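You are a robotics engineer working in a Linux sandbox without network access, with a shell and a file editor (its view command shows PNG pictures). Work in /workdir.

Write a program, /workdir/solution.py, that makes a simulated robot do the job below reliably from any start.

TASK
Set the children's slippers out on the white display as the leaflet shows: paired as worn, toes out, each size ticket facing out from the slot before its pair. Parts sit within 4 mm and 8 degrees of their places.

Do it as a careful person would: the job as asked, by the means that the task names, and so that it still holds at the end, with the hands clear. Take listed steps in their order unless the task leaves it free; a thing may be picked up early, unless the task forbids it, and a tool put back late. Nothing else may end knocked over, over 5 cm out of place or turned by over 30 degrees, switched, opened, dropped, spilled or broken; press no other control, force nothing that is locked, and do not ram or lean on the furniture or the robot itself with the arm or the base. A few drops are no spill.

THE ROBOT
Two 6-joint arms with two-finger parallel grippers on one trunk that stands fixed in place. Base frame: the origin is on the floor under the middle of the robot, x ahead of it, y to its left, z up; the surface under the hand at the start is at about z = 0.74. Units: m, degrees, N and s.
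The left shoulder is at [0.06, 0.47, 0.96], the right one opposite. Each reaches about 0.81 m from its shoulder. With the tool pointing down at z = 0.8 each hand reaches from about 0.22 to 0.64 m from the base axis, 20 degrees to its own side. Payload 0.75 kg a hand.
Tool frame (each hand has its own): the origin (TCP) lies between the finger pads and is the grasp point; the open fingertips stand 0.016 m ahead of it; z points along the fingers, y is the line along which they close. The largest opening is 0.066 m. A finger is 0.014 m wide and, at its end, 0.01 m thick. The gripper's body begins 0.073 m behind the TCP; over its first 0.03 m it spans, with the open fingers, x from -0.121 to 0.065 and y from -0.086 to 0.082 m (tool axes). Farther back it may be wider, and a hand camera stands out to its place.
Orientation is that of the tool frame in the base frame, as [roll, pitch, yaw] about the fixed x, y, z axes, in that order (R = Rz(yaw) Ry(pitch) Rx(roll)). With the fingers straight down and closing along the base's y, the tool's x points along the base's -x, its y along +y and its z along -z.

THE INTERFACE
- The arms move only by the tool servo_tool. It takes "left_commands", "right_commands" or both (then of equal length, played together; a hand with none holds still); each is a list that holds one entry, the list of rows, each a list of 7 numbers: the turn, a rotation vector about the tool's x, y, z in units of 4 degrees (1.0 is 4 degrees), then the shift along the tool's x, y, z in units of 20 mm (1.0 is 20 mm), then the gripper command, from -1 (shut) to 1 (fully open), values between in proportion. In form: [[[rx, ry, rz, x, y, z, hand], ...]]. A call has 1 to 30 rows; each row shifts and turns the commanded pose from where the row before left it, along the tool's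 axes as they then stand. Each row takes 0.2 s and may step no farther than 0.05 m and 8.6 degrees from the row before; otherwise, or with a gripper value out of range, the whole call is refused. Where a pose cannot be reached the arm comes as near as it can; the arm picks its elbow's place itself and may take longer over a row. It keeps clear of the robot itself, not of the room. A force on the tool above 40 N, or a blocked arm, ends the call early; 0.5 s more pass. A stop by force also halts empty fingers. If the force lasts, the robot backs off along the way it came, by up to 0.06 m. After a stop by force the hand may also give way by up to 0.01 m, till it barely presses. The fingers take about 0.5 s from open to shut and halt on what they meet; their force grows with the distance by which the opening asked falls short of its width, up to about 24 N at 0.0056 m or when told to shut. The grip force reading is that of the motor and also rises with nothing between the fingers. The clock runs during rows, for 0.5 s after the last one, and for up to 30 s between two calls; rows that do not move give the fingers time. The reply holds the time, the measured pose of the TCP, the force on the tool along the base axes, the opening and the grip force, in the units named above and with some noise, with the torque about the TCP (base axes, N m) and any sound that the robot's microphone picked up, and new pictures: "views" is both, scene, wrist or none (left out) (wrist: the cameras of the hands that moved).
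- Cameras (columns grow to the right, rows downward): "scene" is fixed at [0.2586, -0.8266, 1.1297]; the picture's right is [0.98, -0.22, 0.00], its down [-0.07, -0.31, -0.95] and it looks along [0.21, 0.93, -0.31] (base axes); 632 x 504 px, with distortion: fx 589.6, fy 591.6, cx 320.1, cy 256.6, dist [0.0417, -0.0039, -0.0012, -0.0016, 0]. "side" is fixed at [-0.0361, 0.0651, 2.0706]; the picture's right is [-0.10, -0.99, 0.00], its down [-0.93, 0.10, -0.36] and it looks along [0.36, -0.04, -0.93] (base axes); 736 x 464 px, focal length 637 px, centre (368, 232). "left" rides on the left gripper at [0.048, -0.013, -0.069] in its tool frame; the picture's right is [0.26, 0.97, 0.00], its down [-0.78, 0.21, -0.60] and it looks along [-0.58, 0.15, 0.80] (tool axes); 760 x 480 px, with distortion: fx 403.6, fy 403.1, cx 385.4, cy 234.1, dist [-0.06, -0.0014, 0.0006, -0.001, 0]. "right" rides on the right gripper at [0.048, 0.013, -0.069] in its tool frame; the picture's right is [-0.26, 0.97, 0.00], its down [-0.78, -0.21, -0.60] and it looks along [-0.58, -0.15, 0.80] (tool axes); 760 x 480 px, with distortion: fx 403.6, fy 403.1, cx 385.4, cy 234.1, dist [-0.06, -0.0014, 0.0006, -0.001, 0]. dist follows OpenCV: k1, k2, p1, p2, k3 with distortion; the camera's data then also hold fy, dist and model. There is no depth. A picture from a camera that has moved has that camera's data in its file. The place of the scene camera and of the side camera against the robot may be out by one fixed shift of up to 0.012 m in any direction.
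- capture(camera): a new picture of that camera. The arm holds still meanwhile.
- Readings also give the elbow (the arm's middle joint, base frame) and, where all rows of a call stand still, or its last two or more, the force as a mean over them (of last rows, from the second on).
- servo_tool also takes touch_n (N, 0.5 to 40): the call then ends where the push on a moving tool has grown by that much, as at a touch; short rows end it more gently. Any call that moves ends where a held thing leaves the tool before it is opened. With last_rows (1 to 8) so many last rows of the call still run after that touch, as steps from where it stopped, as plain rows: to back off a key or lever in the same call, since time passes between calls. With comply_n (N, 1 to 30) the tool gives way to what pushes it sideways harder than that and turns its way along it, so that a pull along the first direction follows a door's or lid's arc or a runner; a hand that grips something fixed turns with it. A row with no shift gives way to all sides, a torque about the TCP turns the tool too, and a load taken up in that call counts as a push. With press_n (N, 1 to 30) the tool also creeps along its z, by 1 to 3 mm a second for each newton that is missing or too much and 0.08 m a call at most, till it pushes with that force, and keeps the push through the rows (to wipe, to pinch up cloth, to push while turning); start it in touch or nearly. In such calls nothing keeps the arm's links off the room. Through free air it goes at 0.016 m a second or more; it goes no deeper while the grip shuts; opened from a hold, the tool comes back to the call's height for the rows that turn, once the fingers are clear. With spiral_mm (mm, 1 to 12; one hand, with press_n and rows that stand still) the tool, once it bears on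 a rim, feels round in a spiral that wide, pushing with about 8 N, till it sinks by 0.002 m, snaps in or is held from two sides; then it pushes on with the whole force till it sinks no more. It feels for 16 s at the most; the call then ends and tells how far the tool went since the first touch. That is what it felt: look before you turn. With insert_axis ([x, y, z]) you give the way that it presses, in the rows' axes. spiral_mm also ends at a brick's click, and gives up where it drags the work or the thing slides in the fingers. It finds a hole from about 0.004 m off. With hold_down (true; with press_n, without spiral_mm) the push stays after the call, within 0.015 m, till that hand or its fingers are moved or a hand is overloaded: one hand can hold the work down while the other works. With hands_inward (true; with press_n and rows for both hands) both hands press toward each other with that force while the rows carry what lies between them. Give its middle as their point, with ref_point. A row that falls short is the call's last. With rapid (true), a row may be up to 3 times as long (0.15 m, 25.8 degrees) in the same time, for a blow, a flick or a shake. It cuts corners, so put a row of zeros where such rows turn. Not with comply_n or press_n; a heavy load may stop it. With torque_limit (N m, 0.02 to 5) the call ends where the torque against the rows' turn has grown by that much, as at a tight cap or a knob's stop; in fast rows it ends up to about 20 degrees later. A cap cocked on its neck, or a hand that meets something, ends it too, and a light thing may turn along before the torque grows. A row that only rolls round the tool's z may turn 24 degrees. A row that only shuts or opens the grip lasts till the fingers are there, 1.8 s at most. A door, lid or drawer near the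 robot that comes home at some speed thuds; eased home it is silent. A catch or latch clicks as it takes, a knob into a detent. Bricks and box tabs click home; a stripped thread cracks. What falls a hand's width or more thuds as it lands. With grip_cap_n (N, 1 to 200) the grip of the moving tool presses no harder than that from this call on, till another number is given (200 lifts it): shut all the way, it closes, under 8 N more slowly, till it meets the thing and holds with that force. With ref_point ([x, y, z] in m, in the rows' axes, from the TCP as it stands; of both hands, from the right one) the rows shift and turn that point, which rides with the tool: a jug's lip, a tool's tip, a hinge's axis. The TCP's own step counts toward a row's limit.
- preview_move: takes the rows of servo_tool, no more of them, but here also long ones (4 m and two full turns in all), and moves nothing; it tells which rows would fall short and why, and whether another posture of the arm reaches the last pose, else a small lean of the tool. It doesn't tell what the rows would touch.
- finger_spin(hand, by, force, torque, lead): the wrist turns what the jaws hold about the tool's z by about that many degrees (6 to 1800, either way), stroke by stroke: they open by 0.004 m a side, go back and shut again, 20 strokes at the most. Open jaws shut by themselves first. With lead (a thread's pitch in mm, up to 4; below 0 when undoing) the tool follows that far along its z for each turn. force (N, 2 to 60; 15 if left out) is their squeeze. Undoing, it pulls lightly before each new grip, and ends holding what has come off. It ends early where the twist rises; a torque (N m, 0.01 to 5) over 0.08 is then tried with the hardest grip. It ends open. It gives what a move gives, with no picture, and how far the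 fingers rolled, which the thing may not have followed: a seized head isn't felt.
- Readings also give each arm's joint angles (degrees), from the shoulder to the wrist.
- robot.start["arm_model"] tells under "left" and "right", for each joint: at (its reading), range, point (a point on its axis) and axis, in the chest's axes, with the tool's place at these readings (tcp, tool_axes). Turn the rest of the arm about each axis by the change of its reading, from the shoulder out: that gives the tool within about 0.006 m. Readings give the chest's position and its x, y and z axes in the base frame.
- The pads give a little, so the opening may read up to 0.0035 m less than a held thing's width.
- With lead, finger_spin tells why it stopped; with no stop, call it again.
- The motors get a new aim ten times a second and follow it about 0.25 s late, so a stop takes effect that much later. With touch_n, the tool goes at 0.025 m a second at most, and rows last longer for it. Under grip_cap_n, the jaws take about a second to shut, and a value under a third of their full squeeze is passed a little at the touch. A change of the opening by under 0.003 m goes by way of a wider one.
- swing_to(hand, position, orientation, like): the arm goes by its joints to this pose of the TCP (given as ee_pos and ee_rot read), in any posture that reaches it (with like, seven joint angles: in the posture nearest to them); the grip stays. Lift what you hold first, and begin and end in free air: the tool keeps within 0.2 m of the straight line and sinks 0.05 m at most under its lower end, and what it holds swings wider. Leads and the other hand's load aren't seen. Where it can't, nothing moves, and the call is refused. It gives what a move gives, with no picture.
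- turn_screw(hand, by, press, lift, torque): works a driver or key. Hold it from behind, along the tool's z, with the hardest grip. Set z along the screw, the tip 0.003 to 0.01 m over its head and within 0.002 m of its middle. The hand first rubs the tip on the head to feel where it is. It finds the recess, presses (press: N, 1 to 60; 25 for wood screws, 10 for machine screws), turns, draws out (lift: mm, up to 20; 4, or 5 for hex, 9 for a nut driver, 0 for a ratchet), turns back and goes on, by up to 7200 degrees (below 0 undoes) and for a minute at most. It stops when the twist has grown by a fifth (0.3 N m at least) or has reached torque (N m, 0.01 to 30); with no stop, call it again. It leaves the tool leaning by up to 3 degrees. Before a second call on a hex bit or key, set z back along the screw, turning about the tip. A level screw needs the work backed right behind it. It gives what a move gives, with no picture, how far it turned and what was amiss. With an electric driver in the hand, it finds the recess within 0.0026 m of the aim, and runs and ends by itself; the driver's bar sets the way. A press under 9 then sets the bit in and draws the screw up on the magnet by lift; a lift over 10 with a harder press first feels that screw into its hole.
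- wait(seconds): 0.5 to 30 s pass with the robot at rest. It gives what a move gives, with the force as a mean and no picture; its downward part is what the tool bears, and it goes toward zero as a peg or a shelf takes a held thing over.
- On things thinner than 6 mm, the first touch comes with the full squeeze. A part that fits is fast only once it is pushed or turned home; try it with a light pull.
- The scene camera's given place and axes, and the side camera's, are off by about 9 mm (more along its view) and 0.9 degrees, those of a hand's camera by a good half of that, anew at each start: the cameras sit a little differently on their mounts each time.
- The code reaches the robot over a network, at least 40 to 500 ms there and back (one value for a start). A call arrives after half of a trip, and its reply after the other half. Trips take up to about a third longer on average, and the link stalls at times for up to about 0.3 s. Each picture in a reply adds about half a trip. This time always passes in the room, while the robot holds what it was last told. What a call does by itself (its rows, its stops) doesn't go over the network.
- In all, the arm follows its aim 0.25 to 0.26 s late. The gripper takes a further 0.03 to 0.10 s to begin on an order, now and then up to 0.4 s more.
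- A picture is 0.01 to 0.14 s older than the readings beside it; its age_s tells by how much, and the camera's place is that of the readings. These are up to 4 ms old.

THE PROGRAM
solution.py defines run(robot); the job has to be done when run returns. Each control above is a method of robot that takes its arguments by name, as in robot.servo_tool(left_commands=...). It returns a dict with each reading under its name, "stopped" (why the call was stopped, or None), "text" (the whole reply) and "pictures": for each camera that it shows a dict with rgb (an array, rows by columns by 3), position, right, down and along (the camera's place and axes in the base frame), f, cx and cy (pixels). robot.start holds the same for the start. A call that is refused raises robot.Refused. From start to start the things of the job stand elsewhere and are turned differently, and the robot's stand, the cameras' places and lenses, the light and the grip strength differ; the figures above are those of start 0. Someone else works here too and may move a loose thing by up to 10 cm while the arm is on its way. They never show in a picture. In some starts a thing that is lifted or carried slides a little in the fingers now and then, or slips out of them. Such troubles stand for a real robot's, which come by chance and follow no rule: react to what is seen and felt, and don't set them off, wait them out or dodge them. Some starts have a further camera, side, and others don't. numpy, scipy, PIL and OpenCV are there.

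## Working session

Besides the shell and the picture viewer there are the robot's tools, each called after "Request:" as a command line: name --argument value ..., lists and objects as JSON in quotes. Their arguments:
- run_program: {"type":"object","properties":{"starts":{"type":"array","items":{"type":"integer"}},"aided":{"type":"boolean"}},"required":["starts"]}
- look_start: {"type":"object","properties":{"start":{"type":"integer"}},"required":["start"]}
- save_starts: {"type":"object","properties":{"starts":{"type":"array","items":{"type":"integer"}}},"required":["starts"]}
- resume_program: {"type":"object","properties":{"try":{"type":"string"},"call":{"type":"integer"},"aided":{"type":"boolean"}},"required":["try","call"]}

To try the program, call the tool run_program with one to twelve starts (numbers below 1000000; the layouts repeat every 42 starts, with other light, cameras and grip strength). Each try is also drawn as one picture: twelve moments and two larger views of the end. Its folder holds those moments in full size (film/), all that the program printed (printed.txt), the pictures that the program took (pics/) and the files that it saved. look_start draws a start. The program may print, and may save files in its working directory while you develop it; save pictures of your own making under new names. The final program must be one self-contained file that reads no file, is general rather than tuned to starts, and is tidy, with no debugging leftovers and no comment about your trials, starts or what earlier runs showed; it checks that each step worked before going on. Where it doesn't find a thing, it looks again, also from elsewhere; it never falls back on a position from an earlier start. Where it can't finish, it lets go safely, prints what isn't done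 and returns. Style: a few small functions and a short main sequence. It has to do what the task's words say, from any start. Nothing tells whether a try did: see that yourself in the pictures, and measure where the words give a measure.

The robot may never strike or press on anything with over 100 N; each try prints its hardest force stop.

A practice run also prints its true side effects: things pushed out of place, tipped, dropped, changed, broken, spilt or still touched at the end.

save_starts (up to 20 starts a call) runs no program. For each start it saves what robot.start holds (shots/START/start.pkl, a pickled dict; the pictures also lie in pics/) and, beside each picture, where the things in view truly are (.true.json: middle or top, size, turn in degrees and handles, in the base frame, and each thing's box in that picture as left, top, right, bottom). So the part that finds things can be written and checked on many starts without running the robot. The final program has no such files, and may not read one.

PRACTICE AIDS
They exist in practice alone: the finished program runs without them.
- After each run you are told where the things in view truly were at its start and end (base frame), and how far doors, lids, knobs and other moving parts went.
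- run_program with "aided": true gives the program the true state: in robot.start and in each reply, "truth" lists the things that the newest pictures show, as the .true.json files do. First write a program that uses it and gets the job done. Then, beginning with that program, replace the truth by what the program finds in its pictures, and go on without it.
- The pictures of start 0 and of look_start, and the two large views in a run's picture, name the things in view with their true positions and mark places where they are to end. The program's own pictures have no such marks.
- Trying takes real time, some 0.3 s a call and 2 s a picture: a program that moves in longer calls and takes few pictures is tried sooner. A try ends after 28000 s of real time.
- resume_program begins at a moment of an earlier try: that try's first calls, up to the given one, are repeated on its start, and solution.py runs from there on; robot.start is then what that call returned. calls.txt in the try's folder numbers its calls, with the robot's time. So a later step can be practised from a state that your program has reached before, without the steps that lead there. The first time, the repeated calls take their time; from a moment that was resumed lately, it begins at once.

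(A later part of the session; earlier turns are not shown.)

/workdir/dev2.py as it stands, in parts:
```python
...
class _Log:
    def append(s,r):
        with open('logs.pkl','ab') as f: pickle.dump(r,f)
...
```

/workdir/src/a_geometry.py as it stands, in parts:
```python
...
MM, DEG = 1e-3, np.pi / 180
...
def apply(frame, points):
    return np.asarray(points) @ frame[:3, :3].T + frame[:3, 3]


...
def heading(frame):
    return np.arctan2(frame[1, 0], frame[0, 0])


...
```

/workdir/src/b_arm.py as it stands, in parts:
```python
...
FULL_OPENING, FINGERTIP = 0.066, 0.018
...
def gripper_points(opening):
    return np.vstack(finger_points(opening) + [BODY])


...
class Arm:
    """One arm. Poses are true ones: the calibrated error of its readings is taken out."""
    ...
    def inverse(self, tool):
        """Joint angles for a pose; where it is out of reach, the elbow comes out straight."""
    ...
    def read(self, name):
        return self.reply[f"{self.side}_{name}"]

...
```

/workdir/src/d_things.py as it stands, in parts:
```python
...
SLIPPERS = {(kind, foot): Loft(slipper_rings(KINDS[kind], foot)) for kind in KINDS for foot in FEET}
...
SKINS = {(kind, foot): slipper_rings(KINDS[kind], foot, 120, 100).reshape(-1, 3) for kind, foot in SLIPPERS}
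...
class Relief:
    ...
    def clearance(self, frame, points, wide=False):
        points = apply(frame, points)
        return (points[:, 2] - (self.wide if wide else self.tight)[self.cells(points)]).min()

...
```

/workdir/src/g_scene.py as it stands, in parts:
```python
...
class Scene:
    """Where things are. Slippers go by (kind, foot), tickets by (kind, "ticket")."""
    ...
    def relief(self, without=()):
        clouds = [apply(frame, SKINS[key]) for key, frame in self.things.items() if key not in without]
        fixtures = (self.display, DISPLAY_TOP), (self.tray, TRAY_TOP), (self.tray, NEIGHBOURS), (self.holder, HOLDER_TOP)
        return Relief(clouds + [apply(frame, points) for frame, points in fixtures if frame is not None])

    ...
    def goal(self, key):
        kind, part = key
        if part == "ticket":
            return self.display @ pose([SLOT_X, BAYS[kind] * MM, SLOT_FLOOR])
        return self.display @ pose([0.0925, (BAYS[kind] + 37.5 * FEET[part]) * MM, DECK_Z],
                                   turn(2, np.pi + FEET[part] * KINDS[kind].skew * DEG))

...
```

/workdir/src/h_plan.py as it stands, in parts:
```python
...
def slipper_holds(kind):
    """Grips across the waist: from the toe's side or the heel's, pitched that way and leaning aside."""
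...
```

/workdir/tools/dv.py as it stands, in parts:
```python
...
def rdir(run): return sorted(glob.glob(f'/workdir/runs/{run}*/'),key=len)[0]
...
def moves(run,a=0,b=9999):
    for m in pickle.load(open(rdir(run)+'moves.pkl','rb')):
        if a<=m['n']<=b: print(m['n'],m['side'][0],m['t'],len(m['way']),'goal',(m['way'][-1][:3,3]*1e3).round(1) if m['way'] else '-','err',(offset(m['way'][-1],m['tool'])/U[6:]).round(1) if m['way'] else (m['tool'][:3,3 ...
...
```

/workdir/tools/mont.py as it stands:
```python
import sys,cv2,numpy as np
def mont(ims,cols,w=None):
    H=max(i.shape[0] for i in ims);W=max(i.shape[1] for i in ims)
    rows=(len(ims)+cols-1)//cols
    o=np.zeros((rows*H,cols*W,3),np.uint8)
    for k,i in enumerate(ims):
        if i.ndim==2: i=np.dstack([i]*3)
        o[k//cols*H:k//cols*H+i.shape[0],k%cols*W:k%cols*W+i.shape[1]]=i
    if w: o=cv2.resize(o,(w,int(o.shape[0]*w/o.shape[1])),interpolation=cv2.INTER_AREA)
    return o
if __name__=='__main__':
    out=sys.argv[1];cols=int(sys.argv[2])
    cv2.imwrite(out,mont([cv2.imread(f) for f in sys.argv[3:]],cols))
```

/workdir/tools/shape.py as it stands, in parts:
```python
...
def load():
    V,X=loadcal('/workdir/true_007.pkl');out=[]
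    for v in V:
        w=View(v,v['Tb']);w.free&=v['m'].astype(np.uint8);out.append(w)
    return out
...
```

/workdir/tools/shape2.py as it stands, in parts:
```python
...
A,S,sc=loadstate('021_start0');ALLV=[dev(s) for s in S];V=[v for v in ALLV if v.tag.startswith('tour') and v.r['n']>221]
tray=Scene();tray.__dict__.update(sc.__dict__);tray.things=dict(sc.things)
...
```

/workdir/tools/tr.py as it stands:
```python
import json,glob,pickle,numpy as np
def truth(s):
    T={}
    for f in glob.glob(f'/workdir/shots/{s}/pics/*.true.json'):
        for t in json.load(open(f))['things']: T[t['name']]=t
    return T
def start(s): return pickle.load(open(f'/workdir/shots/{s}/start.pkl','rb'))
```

Request:
run_program --starts '[0,21,36,11,32,17]' --aided true

```text
start 0: the program ran to its end; ended at 1947 s after 916 calls; force stops 0; side effects: kids ticket black is still touched; kids ticket black does not stay where it was left; picture: runs/022_start0/film.png
truly, at the start (base frame, m): small right-foot pink mule middle [0.387, 0.242, 0.765], turned -95.0 degrees; small left-foot pink mule middle [0.388, -0.049, 0.765], turned 96.0 degrees; pink size ticket middle [0.597, -0.337, 0.767], turned -90.0 degrees; small right-foot purple rabbit slipper middle [0.388, -0.242, 0.768], turned 85.0 degrees; small left-foot purple rabbit slipper middle [0.387, 0.049, 0.768], turned -86.0 degrees; purple size ticket middle [0.525, -0.338, 0.767], turned -90.0 degrees; small right-foot black cat slipper middle [0.388, -0.146, 0.769], turned -93.0 degrees; small left-foot black cat slipper middle [0.387, 0.339, 0.77], turned 94.0 degrees; black size ticket middle [0.633, -0.337, 0.767], turned -90.0 degrees; small right-foot grey bear slipper middle [0.387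, 0.146, 0.773], turned 88.0 degrees; small left-foot grey bear slipper middle [0.388, -0.339, 0.773], turned -88.0 degrees; grey size ticket middle [0.561, -0.338, 0.767], turned -90.0 degrees; long carton tray middle [0.387, 0.0, 0.753], turned -90.0 degrees; ticket holder middle [0.579, -0.338, 0.75], turned -90.0 degrees
truly, at the end (base frame, m): small right-foot pink mule middle [0.605, 0.349, 0.791], turned -96.0 degrees; small left-foot pink mule middle [0.605, 0.277, 0.791], turned -84.0 degrees; pink size ticket middle [0.43, 0.003, 0.745], turned -89.0 degrees; small right-foot purple rabbit slipper middle [0.607, 0.191, 0.794], turned -93.0 degrees; small left-foot purple rabbit slipper middle [0.606, 0.116, 0.794], turned -87.0 degrees; purple size ticket middle [0.472, -0.014, 0.759], turned -90.0 degrees; small right-foot black cat slipper middle [0.606, 0.032, 0.795], turned -93.0 degrees; small left-foot black cat slipper middle [0.604, -0.041, 0.796], turned -87.0 degrees; black size ticket middle [0.508, -0.006, 0.818], turned -90.0 degrees; small right-foot grey bear slipper middle [0.606, -0.125, 0.799], turned -94.0 degrees; small left-foot grey bear slipper middle [0.605, -0.198, 0.799], turned -87.0 degrees; grey size ticket middle [0.506, -0.163, 0.771], turned -89.0 degrees; long carton tray middle [0.389, 0.002, 0.753], turned -90.0 degrees; red-dot baby slipper middle [0.36, 0.475, 0.756], turned -87.0 degrees; pink gift box right front ear middle [0.312, 0.633, 0.741], turned to -0.0 degrees (shut 90.0, open 0.0); pink gift box right inner wall middle [0.403, 0.559, 0.741], turned to 0.0 degrees (shut 90.0, open 0.0)
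truly, parts that move: pink gift box right front ear turns from 90 (shut) to 0 (open) degrees: -0 at the start, -0 to -0 on the way, -0 at the end; pink gift box right inner wall turns from 90 (shut) to 0 (open) degrees: 0 at the start, 0 to 0 on the way, 0 at the end; pink gift box right wall top turns from 90 (shut) to 0 (open) degrees: 0 at the start, 0 to 0 on the way, 0 at the end; pink gift box right back ear turns from 90 (shut) to 0 (open) degrees: 0 at the start, 0 to 0 on the way, 0 at the end; pink gift box right outer wall turns from 90 (shut) to 0 (open) degrees: 0 at the start, 0 to 0 on the way, 0 at the end; pink gift box right lid wing turns from 90 (shut) to 0 (open) degrees: 0 at the start, 0 to 0 on the way, 0 at the end
Setback: the purple ticket does not show in the fingers.
Setback: the purple ticket was not found.
Setback: the purple ticket was not found.
Setback: the grey ticket does not show in the fingers.
Setback: the grey ticket was not found.
Setback: the grey ticket was not found.
Setback: the pink ticket is not where it was.
Setback: the pink ticket was not found.
Setback: the pink ticket was not found.

start 21: the program ran to its end; ended at 2638 s after 1338 calls; force stops 0; side effects: none; picture: runs/022_start21/film.png
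truly, at the start (base frame, m): small right-foot pink mule middle [0.44, 0.306, 0.765], turned -95.0 degrees; small left-foot pink mule middle [0.439, 0.015, 0.765], turned 96.0 degrees; pink size ticket middle [0.678, -0.316, 0.767], turned -88.0 degrees; small right-foot purple rabbit slipper middle [0.438, -0.178, 0.768], turned 85.0 degrees; small left-foot purple rabbit slipper middle [0.439, 0.113, 0.768], turned -86.0 degrees; purple size ticket middle [0.606, -0.318, 0.767], turned -88.0 degrees; small right-foot black cat slipper middle [0.438, -0.082, 0.769], turned -93.0 degrees; small left-foot black cat slipper middle [0.441, 0.403, 0.77], turned 94.0 degrees; black size ticket middle [0.713, -0.315, 0.767], turned -88.0 degrees; small right-foot grey bear slipper middle [0.44, 0.21, 0.773], turned 88.0 degrees; small left-foot grey bear slipper middle [0.437, -0.275, 0.773], turned -88.0 degrees; grey size ticket middle [0.642, -0.317, 0.767], turned -88.0 degrees; long carton tray middle [0.439, 0.064, 0.753], turned -90.0 degrees; red-dot baby slipper middle [0.41, 0.525, 0.756], turned -87.0 degrees
truly, at the end (base frame, m): small right-foot pink mule middle [0.655, 0.398, 0.791], turned -96.0 degrees; small left-foot pink mule middle [0.654, 0.327, 0.791], turned -84.0 degrees; pink size ticket middle [0.478, 0.008, 0.745], turned -97.0 degrees; small right-foot purple rabbit slipper middle [0.654, 0.243, 0.794], turned -94.0 degrees; small left-foot purple rabbit slipper middle [0.655, 0.169, 0.794], turned -88.0 degrees; purple size ticket middle [0.524, -0.011, 0.757], turned -90.0 degrees; small right-foot black cat slipper middle [0.655, 0.083, 0.795], turned -94.0 degrees; small left-foot black cat slipper middle [0.656, 0.01, 0.796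], turned -88.0 degrees; black size ticket middle [0.436, 0.011, 0.747], turned -106.0 degrees; small right-foot grey bear slipper middle [0.655, -0.076, 0.799], turned -93.0 degrees; small left-foot grey bear slipper middle [0.654, -0.149, 0.799], turned -89.0 degrees; grey size ticket middle [0.556, -0.109, 0.772], turned -90.0 degrees; red-dot baby slipper middle [0.41, 0.525, 0.756], turned -87.0 degrees; green scent jar middle [0.45, -0.59, 0.77], turned -91.0 degrees; yellow scent wick middle [0.46, -0.5, 0.762], turned 90.0 degrees; pink gift box right inner wall middle [0.453, 0.609, 0.741], turned to 0.0 degrees (shut 90.0, open 0.0)
truly, parts that move: pink gift box right front ear turns from 90 (shut) to 0 (open) degrees: -0 at the start, -0 to -0 on the way, -0 at the end; pink gift box right inner wall turns from 90 (shut) to 0 (open) degrees: 0 at the start, 0 to 0 on the way, 0 at the end; pink gift box right wall top turns from 90 (shut) to 0 (open) degrees: 0 at the start, 0 to 0 on the way, 0 at the end; pink gift box right back ear turns from 90 (shut) to 0 (open) degrees: 0 at the start, 0 to 0 on the way, 0 at the end; pink gift box right outer wall turns from 90 (shut) to 0 (open) degrees: 0 at the start, 0 to 0 on the way, 0 at the end; pink gift box right lid wing turns from 90 (shut) to 0 (open) degrees: 0 at the start, 0 to 0 on the way, 0 at the end
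Setback: the left arm was stopped: stopped in row 4 (left hand): the held thing left the tool; the commanded pose is now the measured one.
Setback: the right grey slipper is not where it was.
Setback: the left grey slipper is not where it was.
Setback: the purple ticket is not where it was.
Setback: the purple ticket was not found.
Setback: the purple ticket was not found.
Setback: the right purple slipper has moved.
Setback: the right purple slipper is not where it was.
Setback: the grey ticket does not show in the fingers.
Setback: the grey ticket was not found.
Setback: the grey ticket was not found.
Setback: the pink ticket is not where it was.
Setback: the pink ticket was not found.
Setback: the pink ticket was not found.
Setback: the black ticket is not where it was.
Setback: the black ticket was not found.
Setback: the black ticket was not found.
Not in place: pink ticket, purple ticket, black ticket, grey ticket

start 36: the program ran to its end; ended at 2900 s after 1343 calls; force stops 0; side effects: none; picture: runs/022_start36/film.png
truly, at the start (base frame, m): small right-foot pink mule middle [0.441, 0.249, 0.765], turned -97.0 degrees; small left-foot pink mule middle [0.452, -0.037, 0.765], turned 98.0 degrees; pink size ticket middle [0.732, -0.343, 0.767], turned -95.0 degrees; small right-foot purple rabbit slipper middle [0.426, -0.236, 0.768], turned 83.0 degrees; small left-foot purple rabbit slipper middle [0.435, 0.055, 0.768], turned -88.0 degrees; purple size ticket middle [0.661, -0.337, 0.767], turned -95.0 degrees; small right-foot black cat slipper middle [0.429, -0.139, 0.769], turned -95.0 degrees; small left-foot black cat slipper middle [0.444, 0.346, 0.77], turned 92.0 degrees; black size ticket middle [0.768, -0.346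, 0.767], turned -95.0 degrees; small right-foot grey bear slipper middle [0.438, 0.152, 0.773], turned 86.0 degrees; small left-foot grey bear slipper middle [0.423, -0.333, 0.773], turned -90.0 degrees; grey size ticket middle [0.697, -0.34, 0.767], turned -95.0 degrees; green scent jar middle [0.45, -0.64, 0.77], turned -91.0 degrees; tester base middle [0.53, -0.82, 0.754], turned -90.0 degrees; yellow scent jar middle [0.545, -0.64, 0.77], turned -80.0 degrees; yellow scent wick middle [0.46, -0.55, 0.762], turned 90.0 degrees
truly, at the end (base frame, m): small right-foot pink mule middle [0.656, 0.347, 0.791], turned -96.0 degrees; small left-foot pink mule middle [0.655, 0.274, 0.791], turned -85.0 degrees; pink size ticket middle [0.466, 0.005, 0.745], turned -91.0 degrees; small right-foot purple rabbit slipper middle [0.656, 0.193, 0.794], turned -95.0 degrees; small left-foot purple rabbit slipper middle [0.662, 0.123, 0.794], turned -92.0 degrees; purple size ticket middle [0.508, 0.008, 0.745], turned -92.0 degrees; small right-foot black cat slipper middle [0.655, 0.034, 0.795], turned -95.0 degrees; small left-foot black cat slipper middle [0.654, -0.04, 0.796], turned -85.0 degrees; black size ticket middle [0.533, -0.007, 0.767], turned -91.0 degrees; small right-foot grey bear slipper middle [0.655, -0.126, 0.799], turned -91.0 degrees; small left-foot grey bear slipper middle [0.655, -0.199, 0.799], turned -90.0 degrees; grey size ticket middle [0.556, -0.162, 0.765], turned -90.0 degrees; pink gift box right front ear middle [0.362, 0.633, 0.741], turned to -0.0 degrees (shut 90.0, open 0.0); red-dot baby slipper middle [0.41, 0.475, 0.756], turned -87.0 degrees; yellow scent wick middle [0.46, -0.55, 0.762], turned 90.0 degrees; green scent jar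 middle [0.45, -0.64, 0.77], turned -91.0 degrees
truly, parts that move: pink gift box right front ear turns from 90 (shut) to 0 (open) degrees: -0 at the start, -0 to -0 on the way, -0 at the end; pink gift box right inner wall turns from 90 (shut) to 0 (open) degrees: 0 at the start, 0 to 0 on the way, 0 at the end; pink gift box right wall top turns from 90 (shut) to 0 (open) degrees: 0 at the start, 0 to 0 on the way, 0 at the end; pink gift box right outer wall turns from 90 (shut) to 0 (open) degrees: 0 at the start, 0 to 0 on the way, 0 at the end; pink gift box right back ear turns from 90 (shut) to 0 (open) degrees: 0 at the start, 0 to 0 on the way, 0 at the end; pink gift box right lid wing turns from 90 (shut) to 0 (open) degrees: 0 at the start, 0 to 0 on the way, 0 at the end
Setback: the right pink slipper is not where it was.
Setback: the left arm was stopped: stopped in row 5 (left hand): the held thing left the tool; the commanded pose is now the measured one.
Setback: the purple ticket is not where it was.
Setback: the purple ticket was not found.
Setback: the purple ticket was not found.
Setback: the grey ticket does not show in the fingers.
Setback: the grey ticket was not found.
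Setback: the grey ticket was not found.
Setback: the pink ticket is not where it was.
Setback: the pink ticket was not found.
Setback: the pink ticket was not found.
Setback: the black ticket does not show in the fingers.
Setback: the black ticket was not found.
Setback: the black ticket was not found.
Not in place: pink ticket, purple ticket, black ticket, grey ticket

start 11: the program ran to its end; ended at 974 s after 532 calls; force stops 0; side effects: kids ticket grey is still touched; kids ticket grey does not stay where it was left; picture: runs/022_start11/film.png
truly, at the start (base frame, m): small right-foot pink mule middle [0.366, 0.265, 0.765], turned -95.0 degrees; small left-foot pink mule middle [0.367, -0.026, 0.765], turned 96.0 degrees; pink size ticket middle [0.627, -0.33, 0.767], turned -103.0 degrees; small right-foot purple rabbit slipper middle [0.367, -0.219, 0.768], turned 85.0 degrees; small left-foot purple rabbit slipper middle [0.366, 0.072, 0.768], turned -86.0 degrees; purple size ticket middle [0.557, -0.314, 0.767], turned -103.0 degrees; small right-foot black cat slipper middle [0.367, -0.123, 0.769], turned -93.0 degrees; small left-foot black cat slipper middle [0.365, 0.362, 0.77], turned 94.0 degrees; black size ticket middle [0.662, -0.339, 0.767], turned -103.0 degrees; small right-foot grey bear slipper middle [0.366, 0.169, 0.773], turned 88.0 degrees; small left-foot grey bear slipper middle [0.367, -0.316, 0.773], turned -88.0 degrees; grey size ticket middle [0.592, -0.322, 0.767], turned -103.0 degrees; long carton tray middle [0.366, 0.023, 0.753], turned -90.0 degrees; red-dot baby slipper middle [0.36, 0.475, 0.756], turned -87.0 degrees; ticket holder middle [0.609, -0.326, 0.75], turned -103.0 degrees
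truly, at the end (base frame, m): small right-foot pink mule middle [0.604, 0.348, 0.791], turned -96.0 degrees; small left-foot pink mule middle [0.605, 0.275, 0.791], turned -84.0 degrees; pink size ticket middle [0.627, -0.329, 0.767], turned -104.0 degrees; small right-foot purple rabbit slipper middle [0.606, 0.191, 0.794], turned -94.0 degrees; small left-foot purple rabbit slipper middle [0.606, 0.118, 0.794], turned -87.0 degrees; purple size ticket middle [0.45, 0.008, 0.759], turned -90.0 degrees; small right-foot black cat slipper middle [0.604, 0.032, 0.795], turned -94.0 degrees; small left-foot black cat slipper middle [0.604, -0.04, 0.796], turned -85.0 degrees; black size ticket middle [0.662, -0.338, 0.767], turned -104.0 degrees; small right-foot grey bear slipper middle [0.605, -0.124, 0.799], turned -92.0 degrees; small left-foot grey bear slipper middle [0.605, -0.198, 0.799], turned -89.0 degrees; grey size ticket middle [0.511, -0.159, 0.815], turned -90.0 degrees; ticket holder middle [0.609, -0.325, 0.75], turned -104.0 degrees; long carton tray middle [0.367, 0.024, 0.753], turned -90.0 degrees; red-dot baby slipper middle [0.36, 0.475, 0.756], turned -87.0 degrees; pink gift box right front ear middle [0.312, 0.633, 0.741], turned to -0.0 degrees (shut 90.0, open 0.0)
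truly, parts that move: pink gift box right front ear turns from 90 (shut) to 0 (open) degrees: -0 at the start, -0 to -0 on the way, -0 at the end; pink gift box right inner wall turns from 90 (shut) to 0 (open) degrees: 0 at the start, 0 to 0 on the way, 0 at the end; pink gift box right wall top turns from 90 (shut) to 0 (open) degrees: 0 at the start, 0 to 0 on the way, 0 at the end; pink gift box right back ear turns from 90 (shut) to 0 (open) degrees: 0 at the start, 0 to 0 on the way, 0 at the end; pink gift box right outer wall turns from 90 (shut) to 0 (open) degrees: 0 at the start, 0 to 0 on the way, 0 at the end; pink gift box right lid wing turns from 90 (shut) to 0 (open) degrees: 0 at the start, 0 to 0 on the way, 0 at the end
Setback: the purple ticket does not show in the fingers.
Setback: the purple ticket was not found.
Setback: the purple ticket was not found.

start 32: the program ran to its end; ended at 1720 s after 892 calls; force stops 0; side effects: kids ticket black is still touched; kids ticket black does not stay where it was left; picture: runs/022_start32/film.png
truly, at the start (base frame, m): small right-foot pink mule middle [0.37, 0.188, 0.765], turned -95.0 degrees; small left-foot pink mule middle [0.37, -0.103, 0.765], turned 96.0 degrees; pink size ticket middle [0.684, -0.387, 0.767], turned -88.0 degrees; small right-foot purple rabbit slipper middle [0.37, -0.296, 0.768], turned 85.0 degrees; small left-foot purple rabbit slipper middle [0.37, -0.005, 0.768], turned -86.0 degrees; purple size ticket middle [0.612, -0.39, 0.767], turned -88.0 degrees; small right-foot black cat slipper middle [0.37, -0.2, 0.769], turned -93.0 degrees; small left-foot black cat slipper middle [0.37, 0.285, 0.77], turned 94.0 degrees; black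 size ticket middle [0.72, -0.386, 0.767], turned -88.0 degrees; small right-foot grey bear slipper middle [0.37, 0.092, 0.773], turned 88.0 degrees; small left-foot grey bear slipper middle [0.37, -0.393, 0.773], turned -88.0 degrees; grey size ticket middle [0.648, -0.389, 0.767], turned -88.0 degrees; long carton tray middle [0.37, -0.054, 0.753], turned -90.0 degrees; ticket holder middle [0.666, -0.388, 0.75], turned -88.0 degrees; red-dot baby slipper middle [0.36, 0.425, 0.756], turned -87.0 degrees; yellow scent wick middle [0.41, -0.6, 0.762], turned 90.0 degrees
truly, at the end (base frame, m): small right-foot pink mule middle [0.605, 0.3, 0.791], turned -96.0 degrees; small left-foot pink mule middle [0.604, 0.227, 0.791], turned -84.0 degrees; pink size ticket middle [0.411, -0.011, 0.745], turned -90.0 degrees; small right-foot purple rabbit slipper middle [0.606, 0.141, 0.794], turned -93.0 degrees; small left-foot purple rabbit slipper middle [0.605, 0.068, 0.794], turned -87.0 degrees; purple size ticket middle [0.453, -0.011, 0.758], turned -90.0 degrees; small right-foot black cat slipper middle [0.604, -0.018, 0.795], turned -91.0 degrees; small left-foot black cat slipper middle [0.603, -0.093, 0.796], turned -86.0 degrees; black size ticket middle [0.513, -0.054, 0.809], turned -91.0 degrees; small right-foot grey bear slipper middle [0.604, -0.175, 0.799], turned -92.0 degrees; small left-foot grey bear slipper middle [0.607, -0.249, 0.799], turned -87.0 degrees; grey size ticket middle [0.489, -0.211, 0.763], turned -90.0 degrees; long carton tray middle [0.371, -0.054, 0.753], turned -90.0 degrees; pink gift box right front ear middle [0.312, 0.583, 0.741], turned to -0.0 degrees (shut 90.0, open 0.0); red-dot baby slipper middle [0.36, 0.425,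 0.756], turned -87.0 degrees; pink gift box right wall top middle [0.403, 0.542, 0.741], turned to 0.0 degrees (shut 90.0, open 0.0)
truly, parts that move: pink gift box right front ear turns from 90 (shut) to 0 (open) degrees: -0 at the start, -0 to -0 on the way, -0 at the end; pink gift box right wall top turns from 90 (shut) to 0 (open) degrees: 0 at the start, 0 to 0 on the way, 0 at the end; pink gift box right inner wall turns from 90 (shut) to 0 (open) degrees: 0 at the start, 0 to 0 on the way, 0 at the end; pink gift box right outer wall turns from 90 (shut) to 0 (open) degrees: 0 at the start, 0 to 0 on the way, 0 at the end; pink gift box right back ear turns from 90 (shut) to 0 (open) degrees: 0 at the start, 0 to 0 on the way, 0 at the end; pink gift box right lid wing turns from 90 (shut) to 0 (open) degrees: 0 at the start, 0 to 0 on the way, 0 at the end
Setback: the left pink slipper is not well in the fingers.
Setback: the left arm was stopped: stopped in row 13 (left hand): the held thing left the tool; the commanded pose is now the measured one.
Setback: the purple ticket does not show in the fingers.
Setback: the purple ticket was not found.
Setback: the purple ticket was not found.
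Setback: the grey ticket does not show in the fingers.
Setback: the grey ticket was not found.
Setback: the grey ticket was not found.
Setback: the pink ticket does not show in the fingers.
Setback: the pink ticket was not found.
Setback: the pink ticket was not found.

start 17: the program ran to its end; ended at 1834 s after 959 calls; force stops 0; side effects: kids ticket black is still touched; picture: runs/022_start17/film.png
truly, at the start (base frame, m): small right-foot pink mule middle [0.369, 0.246, 0.765], turned -95.0 degrees; small left-foot pink mule middle [0.371, -0.045, 0.765], turned 96.0 degrees; pink size ticket middle [0.644, -0.358, 0.767], turned -91.0 degrees; small right-foot purple rabbit slipper middle [0.372, -0.238, 0.768], turned 85.0 degrees; small left-foot purple rabbit slipper middle [0.371, 0.052, 0.768], turned -86.0 degrees; purple size ticket middle [0.572, -0.357, 0.767], turned -91.0 degrees; small right-foot black cat slipper middle [0.372, -0.142, 0.769], turned -93.0 degrees; small left-foot black cat slipper middle [0.369, 0.343, 0.77], turned 94.0 degrees; black size ticket middle [0.68, -0.359, 0.767], turned -91.0 degrees; small right-foot grey bear slipper middle [0.37, 0.15, 0.773], turned 88.0 degrees; small left-foot grey bear slipper middle [0.373, -0.335, 0.773], turned -88.0 degrees; grey size ticket middle [0.608, -0.358, 0.767], turned -91.0 degrees; long carton tray middle [0.371, 0.004, 0.753], turned -90.0 degrees; red-dot baby slipper middle [0.36, 0.475, 0.756], turned -87.0 degrees
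truly, at the end (base frame, m): small right-foot pink mule middle [0.605, 0.348, 0.791], turned -96.0 degrees; small left-foot pink mule middle [0.606, 0.276, 0.791], turned -84.0 degrees; pink size ticket middle [0.401, 0.005, 0.745], turned -91.0 degrees; small right-foot purple rabbit slipper middle [0.606, 0.19, 0.794], turned -94.0 degrees; small left-foot purple rabbit slipper middle [0.605, 0.117, 0.794], turned -87.0 degrees; purple size ticket middle [0.449, 0.006, 0.757], turned -90.0 degrees; small right-foot black cat slipper middle [0.605, 0.034, 0.795], turned -93.0 degrees; small left-foot black cat slipper middle [0.605, -0.041, 0.796], turned -87.0 degrees; black size ticket middle [0.508, -0.003, 0.814], turned -91.0 degrees; small right-foot grey bear slipper middle [0.606, -0.127, 0.799], turned -92.0 degrees; small left-foot grey bear slipper middle [0.605, -0.199, 0.799], turned -89.0 degrees; grey size ticket middle [0.488, -0.161, 0.763], turned -90.0 degrees; long carton tray middle [0.37, 0.004, 0.753], turned -90.0 degrees; red-dot baby slipper middle [0.36, 0.475, 0.756], turned -87.0 degrees; pink gift box right front ear middle [0.312, 0.633, 0.741], turned to -0.0 degrees (shut 90.0, open 0.0); pink gift box right inner wall middle [0.403, 0.559, 0.741], turned to 0.0 degrees (shut 90.0, open 0.0)
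truly, parts that move: pink gift box right front ear turns from 90 (shut) to 0 (open) degrees: -0 at the start, -0 to -0 on the way, -0 at the end; pink gift box right inner wall turns from 90 (shut) to 0 (open) degrees: 0 at the start, 0 to 0 on the way, 0 at the end; pink gift box right wall top turns from 90 (shut) to 0 (open) degrees: 0 at the start, 0 to 0 on the way, 0 at the end; pink gift box right back ear turns from 90 (shut) to 0 (open) degrees: 0 at the start, 0 to 0 on the way, 0 at the end; pink gift box right outer wall turns from 90 (shut) to 0 (open) degrees: 0 at the start, 0 to 0 on the way, 0 at the end; pink gift box right lid wing turns from 90 (shut) to 0 (open) degrees: 0 at the start, 0 to 0 on the way, 0 at the end
Setback: the right purple slipper is not well in the fingers.
Setback: the purple ticket does not show in the fingers.
Setback: the purple ticket was not found.
Setback: the purple ticket was not found.
Setback: the grey ticket does not show in the fingers.
Setback: the grey ticket was not found.
Setback: the grey ticket was not found.
Setback: the pink ticket is not where it was.
Setback: the pink ticket was not found.
Setback: the pink ticket was not found.
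```

```bash
cd /workdir; cut -c1-190 runs/022_start36/notes.txt | head -120
```

```text
83 156 12 things
88 202   seen puL change [-0.3, 0.2, -0.2, -0.0, -0.0, 0.3]
88 202 carry puL left 34/12 [0.436 0.052 0.743] -> [0.657 0.112 0.768]
107 237   seen puL change [1.5, 0.8, 0.1, -0.0, 0.0, -0.5] ERR [1.5, 0.8, 0.1, -0.0, 0.0, -0.5] True
111 251   seen puR change [0.0, -0.1, -0.0, -0.0, -0.0, -0.2]
111 251 carry puR right 24/-6 [ 0.426 -0.239  0.743] -> [0.436 0.033 0.743]
129 299   seen puR change [-0.4, -1.8, -0.3, 0.0, -0.0, 0.7]
129 299 carry puR left 24/0 [0.435 0.031 0.743] -> [0.657 0.187 0.768]
147 334   seen puR change [1.4, -0.5, -0.2, 0.0, -0.0, -0.1] ERR [1.4, -0.5, -0.2, 0.0, -0.0, -0.1] True
152 355   seen piL change [0.1, 0.1, 0.0, -0.0, -0.0, -0.8]
152 355 carry piL right 0/0 [ 0.453 -0.04   0.743] -> [ 0.433 -0.027  0.743]
171 398   seen piL change [-0.1, -0.4, -0.1, 0.0, 0.0, 1.2]
171 398 carry piL left 12/6 [ 0.433 -0.028  0.743] -> [0.658 0.27  0.769]
190 434   seen piL change [-0.8, -0.6, -0.1, 0.0, -0.0, 0.1] ERR [-0.8, -0.6, -0.1, 0.0, -0.0, 0.1] True
193 441   seen piR change [-0.6, 0.2, -0.0, -0.0, 0.0, 0.2]
193 441 carry piR left 12/0 [0.444 0.246 0.743] -> [0.658 0.345 0.769]
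222 487 TROUBLE the right pink slipper is not where it was
222 487 look_for piR
234 504   found [0.688 0.34  0.783] tilt 12
237 514   seen piR change [-0.1, -0.5, 0.1, -0.0, -0.0, 0.2]
237 514 carry piR left 12/0 [0.688 0.34  0.783] -> [0.658 0.345 0.769]
255 545   seen piR change [-0.1, -1.2, -0.2, -0.0, 0.0, 0.1] ERR [-0.1, -1.2, -0.2, -0.0, 0.0, 0.1] True
258 560   seen blL change [0.5, -0.3, -0.2, 0.0, 0.0, -0.0]
258 560 carry blL left 0/0 [0.447 0.342 0.742] -> [0.437 0.063 0.743]
276 616   seen blL change [-0.7, 1.3, -0.1, -0.0, 0.0, -0.6]
276 616 carry blL right 42/-18 [0.436 0.064 0.743] -> [ 0.656 -0.046  0.768]
296 660   seen blL change [-0.2, 1.1, -0.0, -0.0, -0.0, 1.7] ERR [-0.2, 1.1, -0.0, -0.0, -0.0, 1.7] True
299 673   seen grR change [-0.1, 0.2, 0.0, -0.0, -0.0, -0.7]
299 673 carry grR left 0/0 [0.44  0.149 0.743] -> [0.436 0.048 0.743]
319 716   seen grR change [-2.1, -2.0, -0.0, 0.0, 0.0, 0.2]
319 716 carry grR right 34/-6 [0.434 0.046 0.743] -> [ 0.656 -0.129  0.768]
338 753   seen grR change [-0.5, -2.9, -0.0, 0.0, -0.0, 0.5] ERR [-0.5, -2.9, -0.0, 0.0, -0.0, 0.5] False
341 764   seen grR change [0.2, -1.0, 0.0, 0.0, -0.0, -1.0] ERR [-0.3, -3.9, 0.0, 0.0, -0.0, -0.5] False
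341 764 carry grR right 34/-6 [ 0.655 -0.133  0.768] -> [ 0.656 -0.129  0.768]
361 800   seen grR change [-0.8, -2.7, 0.1, 0.0, 0.0, 1.1] ERR [-0.8, -2.7, 0.1, 0.0, 0.0, 1.1] False
364 812   seen grR change [-0.2, -0.5, 0.0, -0.0, -0.0, -0.3] ERR [-1.0, -3.2, 0.1, 0.0, -0.0, 0.8] False
364 812 carry grR right 34/-6 [ 0.655 -0.133  0.768] -> [ 0.656 -0.129  0.768]
384 848   seen grR change [-0.7, -2.5, 0.1, 0.0, 0.0, 0.9] ERR [-0.7, -2.5, 0.1, 0.0, 0.0, 0.9] True
387 861   seen grL change [1.8, -0.5, 0.0, -0.0, -0.0, 0.5]
387 861 carry grL right 12/-18 [ 0.423 -0.336  0.743] -> [ 0.655 -0.204  0.767]
410 900   seen grL change [-0.9, -0.5, -0.1, -0.0, -0.0, -1.6] ERR [-0.9, -0.5, -0.1, -0.0, -0.0, -1.6] True
415 926   seen blR change [3.0, 1.0, 0.0, 0.0, 0.0, 0.3]
415 926 carry blR left 42/24 [ 0.432 -0.141  0.743] -> [0.657 0.029 0.768]
424 944 TROUBLE the left arm was stopped: stopped in row 5 (left hand): the held thing left the tool; the commanded pose is now the measured one
426 948 look_for blR
439 972   found [ 0.425 -0.15   0.743] tilt 0
442 986   seen blR change [0.7, -0.2, -0.1, 0.0, 0.0, 0.1]
442 986 carry blR right 0/0 [ 0.426 -0.15   0.743] -> [ 0.433 -0.042  0.743]
468 1043   seen blR change [2.4, -1.9, -0.2, 0.0, -0.0, 0.3]
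468 1043 carry blR left 42/18 [ 0.435 -0.044  0.743] -> [0.657 0.029 0.768]
494 1098   seen blR change [-1.5, -0.2, -0.1, 0.0, -0.0, -3.3] ERR [-1.5, -0.2, -0.1, 0.0, -0.0, -3.3] True
498 1109   seen puT change [0.0, -0.4, 0.2, -0.0, 0.0, -0.2]
498 1109 carry puT right -50/0 [ 0.66  -0.343  0.744] -> [ 0.521 -0.001  0.743]
517 1147 TROUBLE the purple ticket is not where it was
517 1147 look_for puT
590 1316 TROUBLE the purple ticket was not found
590 1316 look_for puT
658 1462 TROUBLE the purple ticket was not found
661 1478   seen puL change [-0.3, 0.1, 0.0, -0.0, 0.0, 0.1] ERR [0.9, 5.8, 0.0, -0.0, 0.1, -4.6] False
661 1478 carry puL left 42/-6 [0.658 0.118 0.768] -> [0.657 0.112 0.768]
686 1519   seen puL change [-1.5, 5.3, -0.0, -0.0, 0.0, -1.3] ERR [-1.5, 5.3, -0.0, -0.0, 0.0, -1.3] False
689 1522   seen puL change [0.2, -0.3, -0.0, -0.0, 0.0, 0.1] ERR [-1.2, 5.1, -0.1, -0.0, 0.0, -1.2] False
689 1522 carry puL left 50/-6 [0.656 0.117 0.768] -> [0.657 0.112 0.768]
710 1555   seen puL change [-0.0, 2.3, -0.0, -0.0, 0.0, -1.4] ERR [-0.0, 2.3, -0.0, -0.0, 0.0, -1.4] True
714 1567   seen grT change [0.1, -0.3, -0.0, -0.0, -0.0, -0.0]
714 1567 carry grT right -25/0 [ 0.695 -0.347  0.743] -> [ 0.556 -0.166  0.742]
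722 1579 TROUBLE the grey ticket does not show in the fingers
726 1586 look_for grT
790 1701 TROUBLE the grey ticket was not found
790 1701 look_for grT
856 1832 TROUBLE the grey ticket was not found
859 1849   seen blR change [-0.3, 0.0, 0.0, 0.0, 0.0, -0.6] ERR [0.7, -9.1, 0.1, 0.0, -0.0, -0.1] False
859 1849 carry blR left 42/24 [0.657 0.02  0.768] -> [0.437 0.063 0.743]
883 1898   seen blR change [-0.6, 3.4, -0.2, 0.0, -0.0, 1.9]
883 1898 carry blR left 42/18 [0.436 0.066 0.743] -> [0.657 0.029 0.768]
909 1949   seen blR change [-1.3, 0.7, -0.1, 0.0, -0.0, -2.5] ERR [-1.3, 0.7, -0.1, 0.0, -0.0, -2.5] True
913 1961   seen piT change [-0.4, 0.2, 0.3, -0.0, -0.0, 0.7]
913 1961 carry piT right -50/0 [ 0.73  -0.35   0.744] -> [ 0.521 -0.001  0.743]
930 1997 TROUBLE the pink ticket is not where it was
930 1997 look_for piT
1003 2166 TROUBLE the pink ticket was not found
1003 2166 look_for piT
1071 2312 TROUBLE the pink ticket was not found
1074 2328   seen puL change [-0.6, 0.5, 0.0, -0.0, 0.0, -0.1] ERR [-0.6, 7.1, -0.1, -0.0, 0.0, -5.0] False
1074 2328 carry puL left 50/-12 [0.656 0.119 0.768] -> [0.445 0.272 0.743]
1093 2367   seen puL change [0.2, 1.2, -0.1, -0.0, -0.0, 0.9]
1093 2367 carry puL left 34/6 [0.445 0.274 0.743] -> [0.657 0.112 0.768]
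1114 2404   seen puL change [1.9, 0.3, 0.0, -0.0, 0.0, -2.7] ERR [1.9, 0.3, 0.0, -0.0, 0.0, -2.7] True
1118 2418   seen blT change [-3.0, 0.7, 0.1, -0.0, -0.0, 1.3]
1118 2418 carry blT right -45/0 [ 0.764 -0.352  0.744] -> [ 0.557 -0.008  0.743]
1126 2433 TROUBLE the black ticket does not show in the fingers
1130 2440 look_for blT
1196 2572 TROUBLE the black ticket was not found
1196 2572 look_for blT
1269 2741 TROUBLE the black ticket was not found
1275 2752   seen piR change [0.3, 0.1, -0.1, -0.0, 0.0, -0.3] ERR [0.3, -1.1, -0.3, -0.0, 0.0, -0.1] True
1281 2760   seen piL change [-0.2, 0.7, -0.0, 0.0, -0.0, 1.3] ERR [-0.7, 0.3, 0.0, 0.0, 0.0, 1.9] True
1287 2768   seen puL change [-0.7, 0.2, 0.0, -0.0, 0.0, -0.3] ERR [1.6, 0.5, -0.2, -0.0, 0.0, -2.9] True
1295 2791   seen blL change [-0.0, 0.1, -0.0, -0.0, -0.0, -0.1] ERR [-0.5, 1.4, -0.1, -0.0, 0.0, 2.0] True
1301 2798   seen grR change [-0.6, -0.7, 0.0, 0.0, -0.0, 0.5] ERR [-1.3, -1.5, -0.6, 0.1, 0.1, 2.9] True
1307 2807   seen grL change [-0.7, -0.0, 0.1, 0.0, 0.0, 0.0] ERR [-1.7, -0.2, -1.1, -0.0, -0.0, -2.3] True
1312 2832   seen puR change [-1.2, -0.1, -0.1, 0.0, -0.0, -0.1] ERR [0.1, 2.2, -0.2, 0.0, -0.0, -1.1] True
1315 2842   seen blR change [-0.3, 0.4, -0.0, 0.0, -0.0, -0.1] ERR [3.4, -1.7, -0.4, 0.0, -0.0, -2.0] False
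1315 2842 carry blR left 50/18 [0.66  0.027 0.768] -> [0.657 0.029 0.768]
1342 2894   seen blR change [1.2, 0.3, -0.1, 0.0, -0.0, -1.4] ERR [1.2, 0.3, -0.1, 0.0, -0.0, -1.4] True
```

```bash
cd /workdir && cat > /tmp/a.py <<'E'
exec(open('/workdir/tools/dv.py').read())
from scipy.spatial import cKDTree
run='022_start36'
ST=pickle.load(open(rdir(run)+'states.pkl','rb'));st=next(s for s in ST if s['n']>=494)
sc=Scene();sc.__dict__.update(st['scene']);A=[]
for a in st['arms']:
    x=Arm.__new__(Arm);x.__dict__.update(a);A.append(x)
print(sc.display[:3,3],heading(sc.display)/DEG,sc.tray[:3,3])
def hd(h):
    z=h.frame[:3,2];return '%d/%d'%(round(np.degrees(np.arcsin(-z[0]))),round(np.degrees(np.arctan2(z[1],-z[2]))))
for key in (('black','right'),('purple','left'),('black','left')):
    g=sc.goal(key);print(key)
    trees={k:cKDTree(apply(sc.goal(k),SKINS[k])) for k in SLIPPERS if k!=key and abs(sc.goal(k)[1,3]-g[1,3])<.1}
    for a in A:
        for h in slipper_holds(key[0]):
            T=g@h.frame;q=(a.inverse(T)-a.errors[:6])/DEG
            if q[1]<71 and abs(int(hd(h).split('/')[1]))<=24+12*(key[0]=='black'):
                P=apply(T,gripper_points(FULL_OPENING));print('  ',a.side,hd(h),q.round(0)[1:5],{k[0][:2]+k[1][0]:round(float(t.query(P)[0].min()*1e3),1) for k,t in trees.items()},'%.1f'%(sc.relief(sc.things).clearance(T,gripper_points(.066))*1e3))
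moves(run,476,490)
E
python3 /tmp/a.py
```

```text
[0.56 0.07 0.74] -0.329001205994472 [0.43 0.   0.74]
('black', 'right')
   left 34/24 [70. 30.  6. 41.] {'pul': 0.8, 'bll': 18.2} 2.8
   left 34/30 [66. 39. -2. 32.] {'pul': 0.6, 'bll': 22.5} -0.4
   left 34/36 [ 63.  46. -14.  25.] {'pul': 0.4, 'bll': 27.3} -3.5
   left 42/18 [68. 35. 26. 37.] {'pul': 0.7, 'bll': 14.2} 5.6
   left 42/24 [65. 43. 23. 28.] {'pul': 0.6, 'bll': 17.8} 2.2
   left 42/30 [63. 49. 18. 20.] {'pul': 0.8, 'bll': 22.0} -1.0
   left 42/36 [61. 54.  7. 13.] {'pul': 0.9, 'bll': 26.9} -4.0
   left 50/12 [69. 36. 46. 37.] {'pul': 2.9, 'bll': 11.1} 7.9
   left 50/18 [66. 44. 48. 30.] {'pul': 0.7, 'bll': 13.9} 4.3
   left 50/24 [63. 50. 51. 23.] {'pul': 0.3, 'bll': 17.4} 0.9
   left 50/30 [62. 54. 58. 16.] {'pul': 0.3, 'bll': 21.6} -1.2
   left 50/36 [61. 58. 74. 10.] {'pul': 0.7, 'bll': 26.4} -4.4
('purple', 'left')
   left 24/12 [69. 26.  8. 60.] {'pur': 0.9, 'blr': 17.3} 11.8
   left 24/18 [63. 38.  1. 50.] {'pur': 0.2, 'blr': 19.6} 8.5
   left 24/24 [60. 46. -7. 42.] {'pur': 0.6, 'blr': 22.7} 5.4
   left 34/0 [68. 32. 28. 57.] {'pur': 7.3, 'blr': 10.8} 14.6
   left 34/6 [62. 42. 25. 48.] {'pur': 4.1, 'blr': 14.2} 14.7
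   left 34/12 [59. 50. 21. 39.] {'pur': 0.7, 'blr': 16.5} 11.1
   left 34/18 [56. 56. 15. 32.] {'pur': 0.2, 'blr': 18.8} 7.8
   left 34/24 [55. 61.  7. 25.] {'pur': 0.5, 'blr': 21.9} 4.8
   left 42/-6 [66. 38. 43. 53.] {'pur': 9.6, 'blr': 5.3} 9.2
   left 42/0 [62. 46. 42. 45.] {'pur': 6.8, 'blr': 9.7} 13.2
   left 42/6 [59. 53. 40. 38.] {'pur': 3.5, 'blr': 13.3} 14.2
   left 42/12 [57. 59. 39. 31.] {'pur': 0.9, 'blr': 16.0} 10.6
   left 42/18 [55. 63. 38. 23.] {'pur': 0.5, 'blr': 18.6} 7.4
   left 42/24 [53. 67. 36. 16.] {'pur': 0.6, 'blr': 21.6} 4.4
   left 50/-12 [66. 43. 57. 52.] {'pur': 10.9, 'blr': 0.3} 4.0
   left 50/-6 [63. 49. 58. 46.] {'pur': 9.2, 'blr': 3.7} 7.7
   left 50/0 [60. 55. 59. 39.] {'pur': 6.1, 'blr': 8.1} 11.7
   left 50/6 [58. 60. 61. 33.] {'pur': 2.6, 'blr': 11.7} 13.7
   left 50/12 [56. 64. 65. 27.] {'pur': 0.5, 'blr': 14.8} 10.2
   left 50/18 [54. 68. 71. 22.] {'pur': 0.7, 'blr': 18.1} 6.9
   left 50/24 [53. 71. 82. 16.] {'pur': 0.7, 'blr': 21.3} 4.0
('black', 'left')
   right 24/-36 [68. 33. 23. 41.] {'blr': 27.3, 'grr': 0.5} -2.8
   right 34/-36 [60. 52. 19. 21.] {'blr': 27.3, 'grr': 0.8} -3.5
   right 34/-30 [62. 47.  4. 27.] {'blr': 22.5, 'grr': 0.7} -0.4
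   right 34/-24 [65. 40. -6. 34.] {'blr': 18.2, 'grr': 0.5} 2.8
   right 34/-18 [ 69.  30. -12.  43.] {'blr': 14.5, 'grr': 0.9} 4.9
   right 42/-36 [59. 59. -4.  9.] {'blr': 26.9, 'grr': 0.4} -4.0
   right 42/-30 [ 60.  55. -18.  16.] {'blr': 22.0, 'grr': 1.0} -1.0
   right 42/-24 [ 61.  50. -24.  23.] {'blr': 17.8, 'grr': 1.2} 2.2
   right 42/-18 [ 64.  43. -28.  31.] {'blr': 14.2, 'grr': 0.6} 3.9
   right 42/-12 [ 68.  35. -30.  40.] {'blr': 11.3, 'grr': 0.4} 7.4
   right 50/-36 [ 59.  63. -92.   8.] {'blr': 26.4, 'grr': 0.3} -4.4
   right 50/-30 [ 59.  59. -67.  13.] {'blr': 21.6, 'grr': 0.5} -1.2
   right 50/-24 [ 61.  55. -57.  19.] {'blr': 17.4, 'grr': 0.8} 0.9
   right 50/-18 [ 62.  51. -52.  25.] {'blr': 13.9, 'grr': 0.5} 4.3
   right 50/-12 [ 65.  45. -50.  32.] {'blr': 11.1, 'grr': 0.8} 6.5
   right 50/-6 [ 68.  37. -48.  39.] {'blr': 8.9, 'grr': 1.2} 10.2
476 l 1058.8 1 goal [424.1 -36.7 782.6] err [ 0.8 -1.2 -0.7  0.1  0.1  0.2] lead [-0.   0.6 -0.1 -1.4  1.   0.7] F [-1.7, 4.8, 2.7] 0.0657 
477 l 1060.5 0 goal - err [424.6 -38.1 781.7] lead [-0.   0.6 -0.1 -1.4  1.   0.7] F [-3.4, 7.0, 3.4] 0.0604 
478 l 1065.6 21 goal [645.8  35.6 851.4] err [ 2.6 -2.6  3.4 -0.5 -0.2 -0.4] lead [0. 0. 0. 0. 0. 0.] F [2.8, -1.6, 0.9] 0.0581 
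479 l 1066.8 2 goal [645.8  35.6 835.4] err [ 3.1 -2.7  6.1 -0.7 -0.6 -0.3] lead [0. 0. 0. 0. 0. 0.] F [1.9, -0.3, 1.2] 0.0581 
480 l 1068.0 2 goal [645.8  35.6 819.4] err [ 0.9 -1.3  1.9 -0.2  0.  -0.1] lead [-0.1 -0.4  1.3  0.5 -0.2 -0.6] F [-0.5, 0.6, 1.3] 0.0581 
481 l 1068.9 1 goal [645.8  35.6 807.4] err [ 1.2 -2.   6.2 -0.4 -0.4 -0.4] lead [-0.1 -0.6  2.1  0.9 -0.5 -0.9] F [1.9, -0.7, 4.4] 0.0581 
482 l 1070.1 1 goal [645.8  35.6 807.4] err [ 0.8 -1.7  5.8  0.1 -0.5 -0.4] lead [-0.1 -0.6  2.1  0.8  0.1 -0.9] F [2.8, -4.1, 7.8] 0.0577 
483 l 1071.1 1 goal [645.8  35.6 807.4] err [ 0.9 -1.8  5.8  0.2 -0.7 -0.5] lead [-0.1 -0.6  2.1  0.7  0.5 -0.9] F [6.0, -7.1, 6.4] 0.0577 
484 l 1072.0 1 goal [645.8  35.6 807.4] err [ 0.4 -1.3  6.1  0.6 -0.6 -0.5] lead [-0.  -0.6  2.1  0.7  1.  -0.9] F [0.7, 0.0, 6.9] 0.0577 
485 l 1073.0 1 goal [645.8  35.6 807.4] err [ 0.1 -0.9  6.1  0.5 -0.4 -0.5] lead [-0.  -0.6  2.1  0.7  1.3 -0.9] F [5.9, -5.4, 6.1] 0.0577 
486 l 1075.3 0 goal - err [645.3  33.5 813.5] lead [-0.  -0.6  2.1  0.7  1.3 -0.9] F [2.3, -2.3, 0.2] 0.066 
487 l 1077.4 6 goal [599.5  53.3 856.9] err [-4.1  6.9 -3.4  0.9  1.   0.9] lead [-0.  -0.6  2.1  0.7  1.3 -0.9] F [6.9, -6.3, -4.0] 0.0661 
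488 l 1083.7 13 goal [631.1  48.8 914.7] err [-0.1 -4.9  6.7 -0.3 -0.4 -0.9] lead [0. 0. 0. 0. 0. 0.] F [-7.0, 4.3, 0.9] 0.0661 
489 l 1084.9 0 goal - err [631.2  44.2 921.2] lead [0. 0. 0. 0. 0. 0.] F [-2.5, 2.8, 1.1] 0.0661 
```

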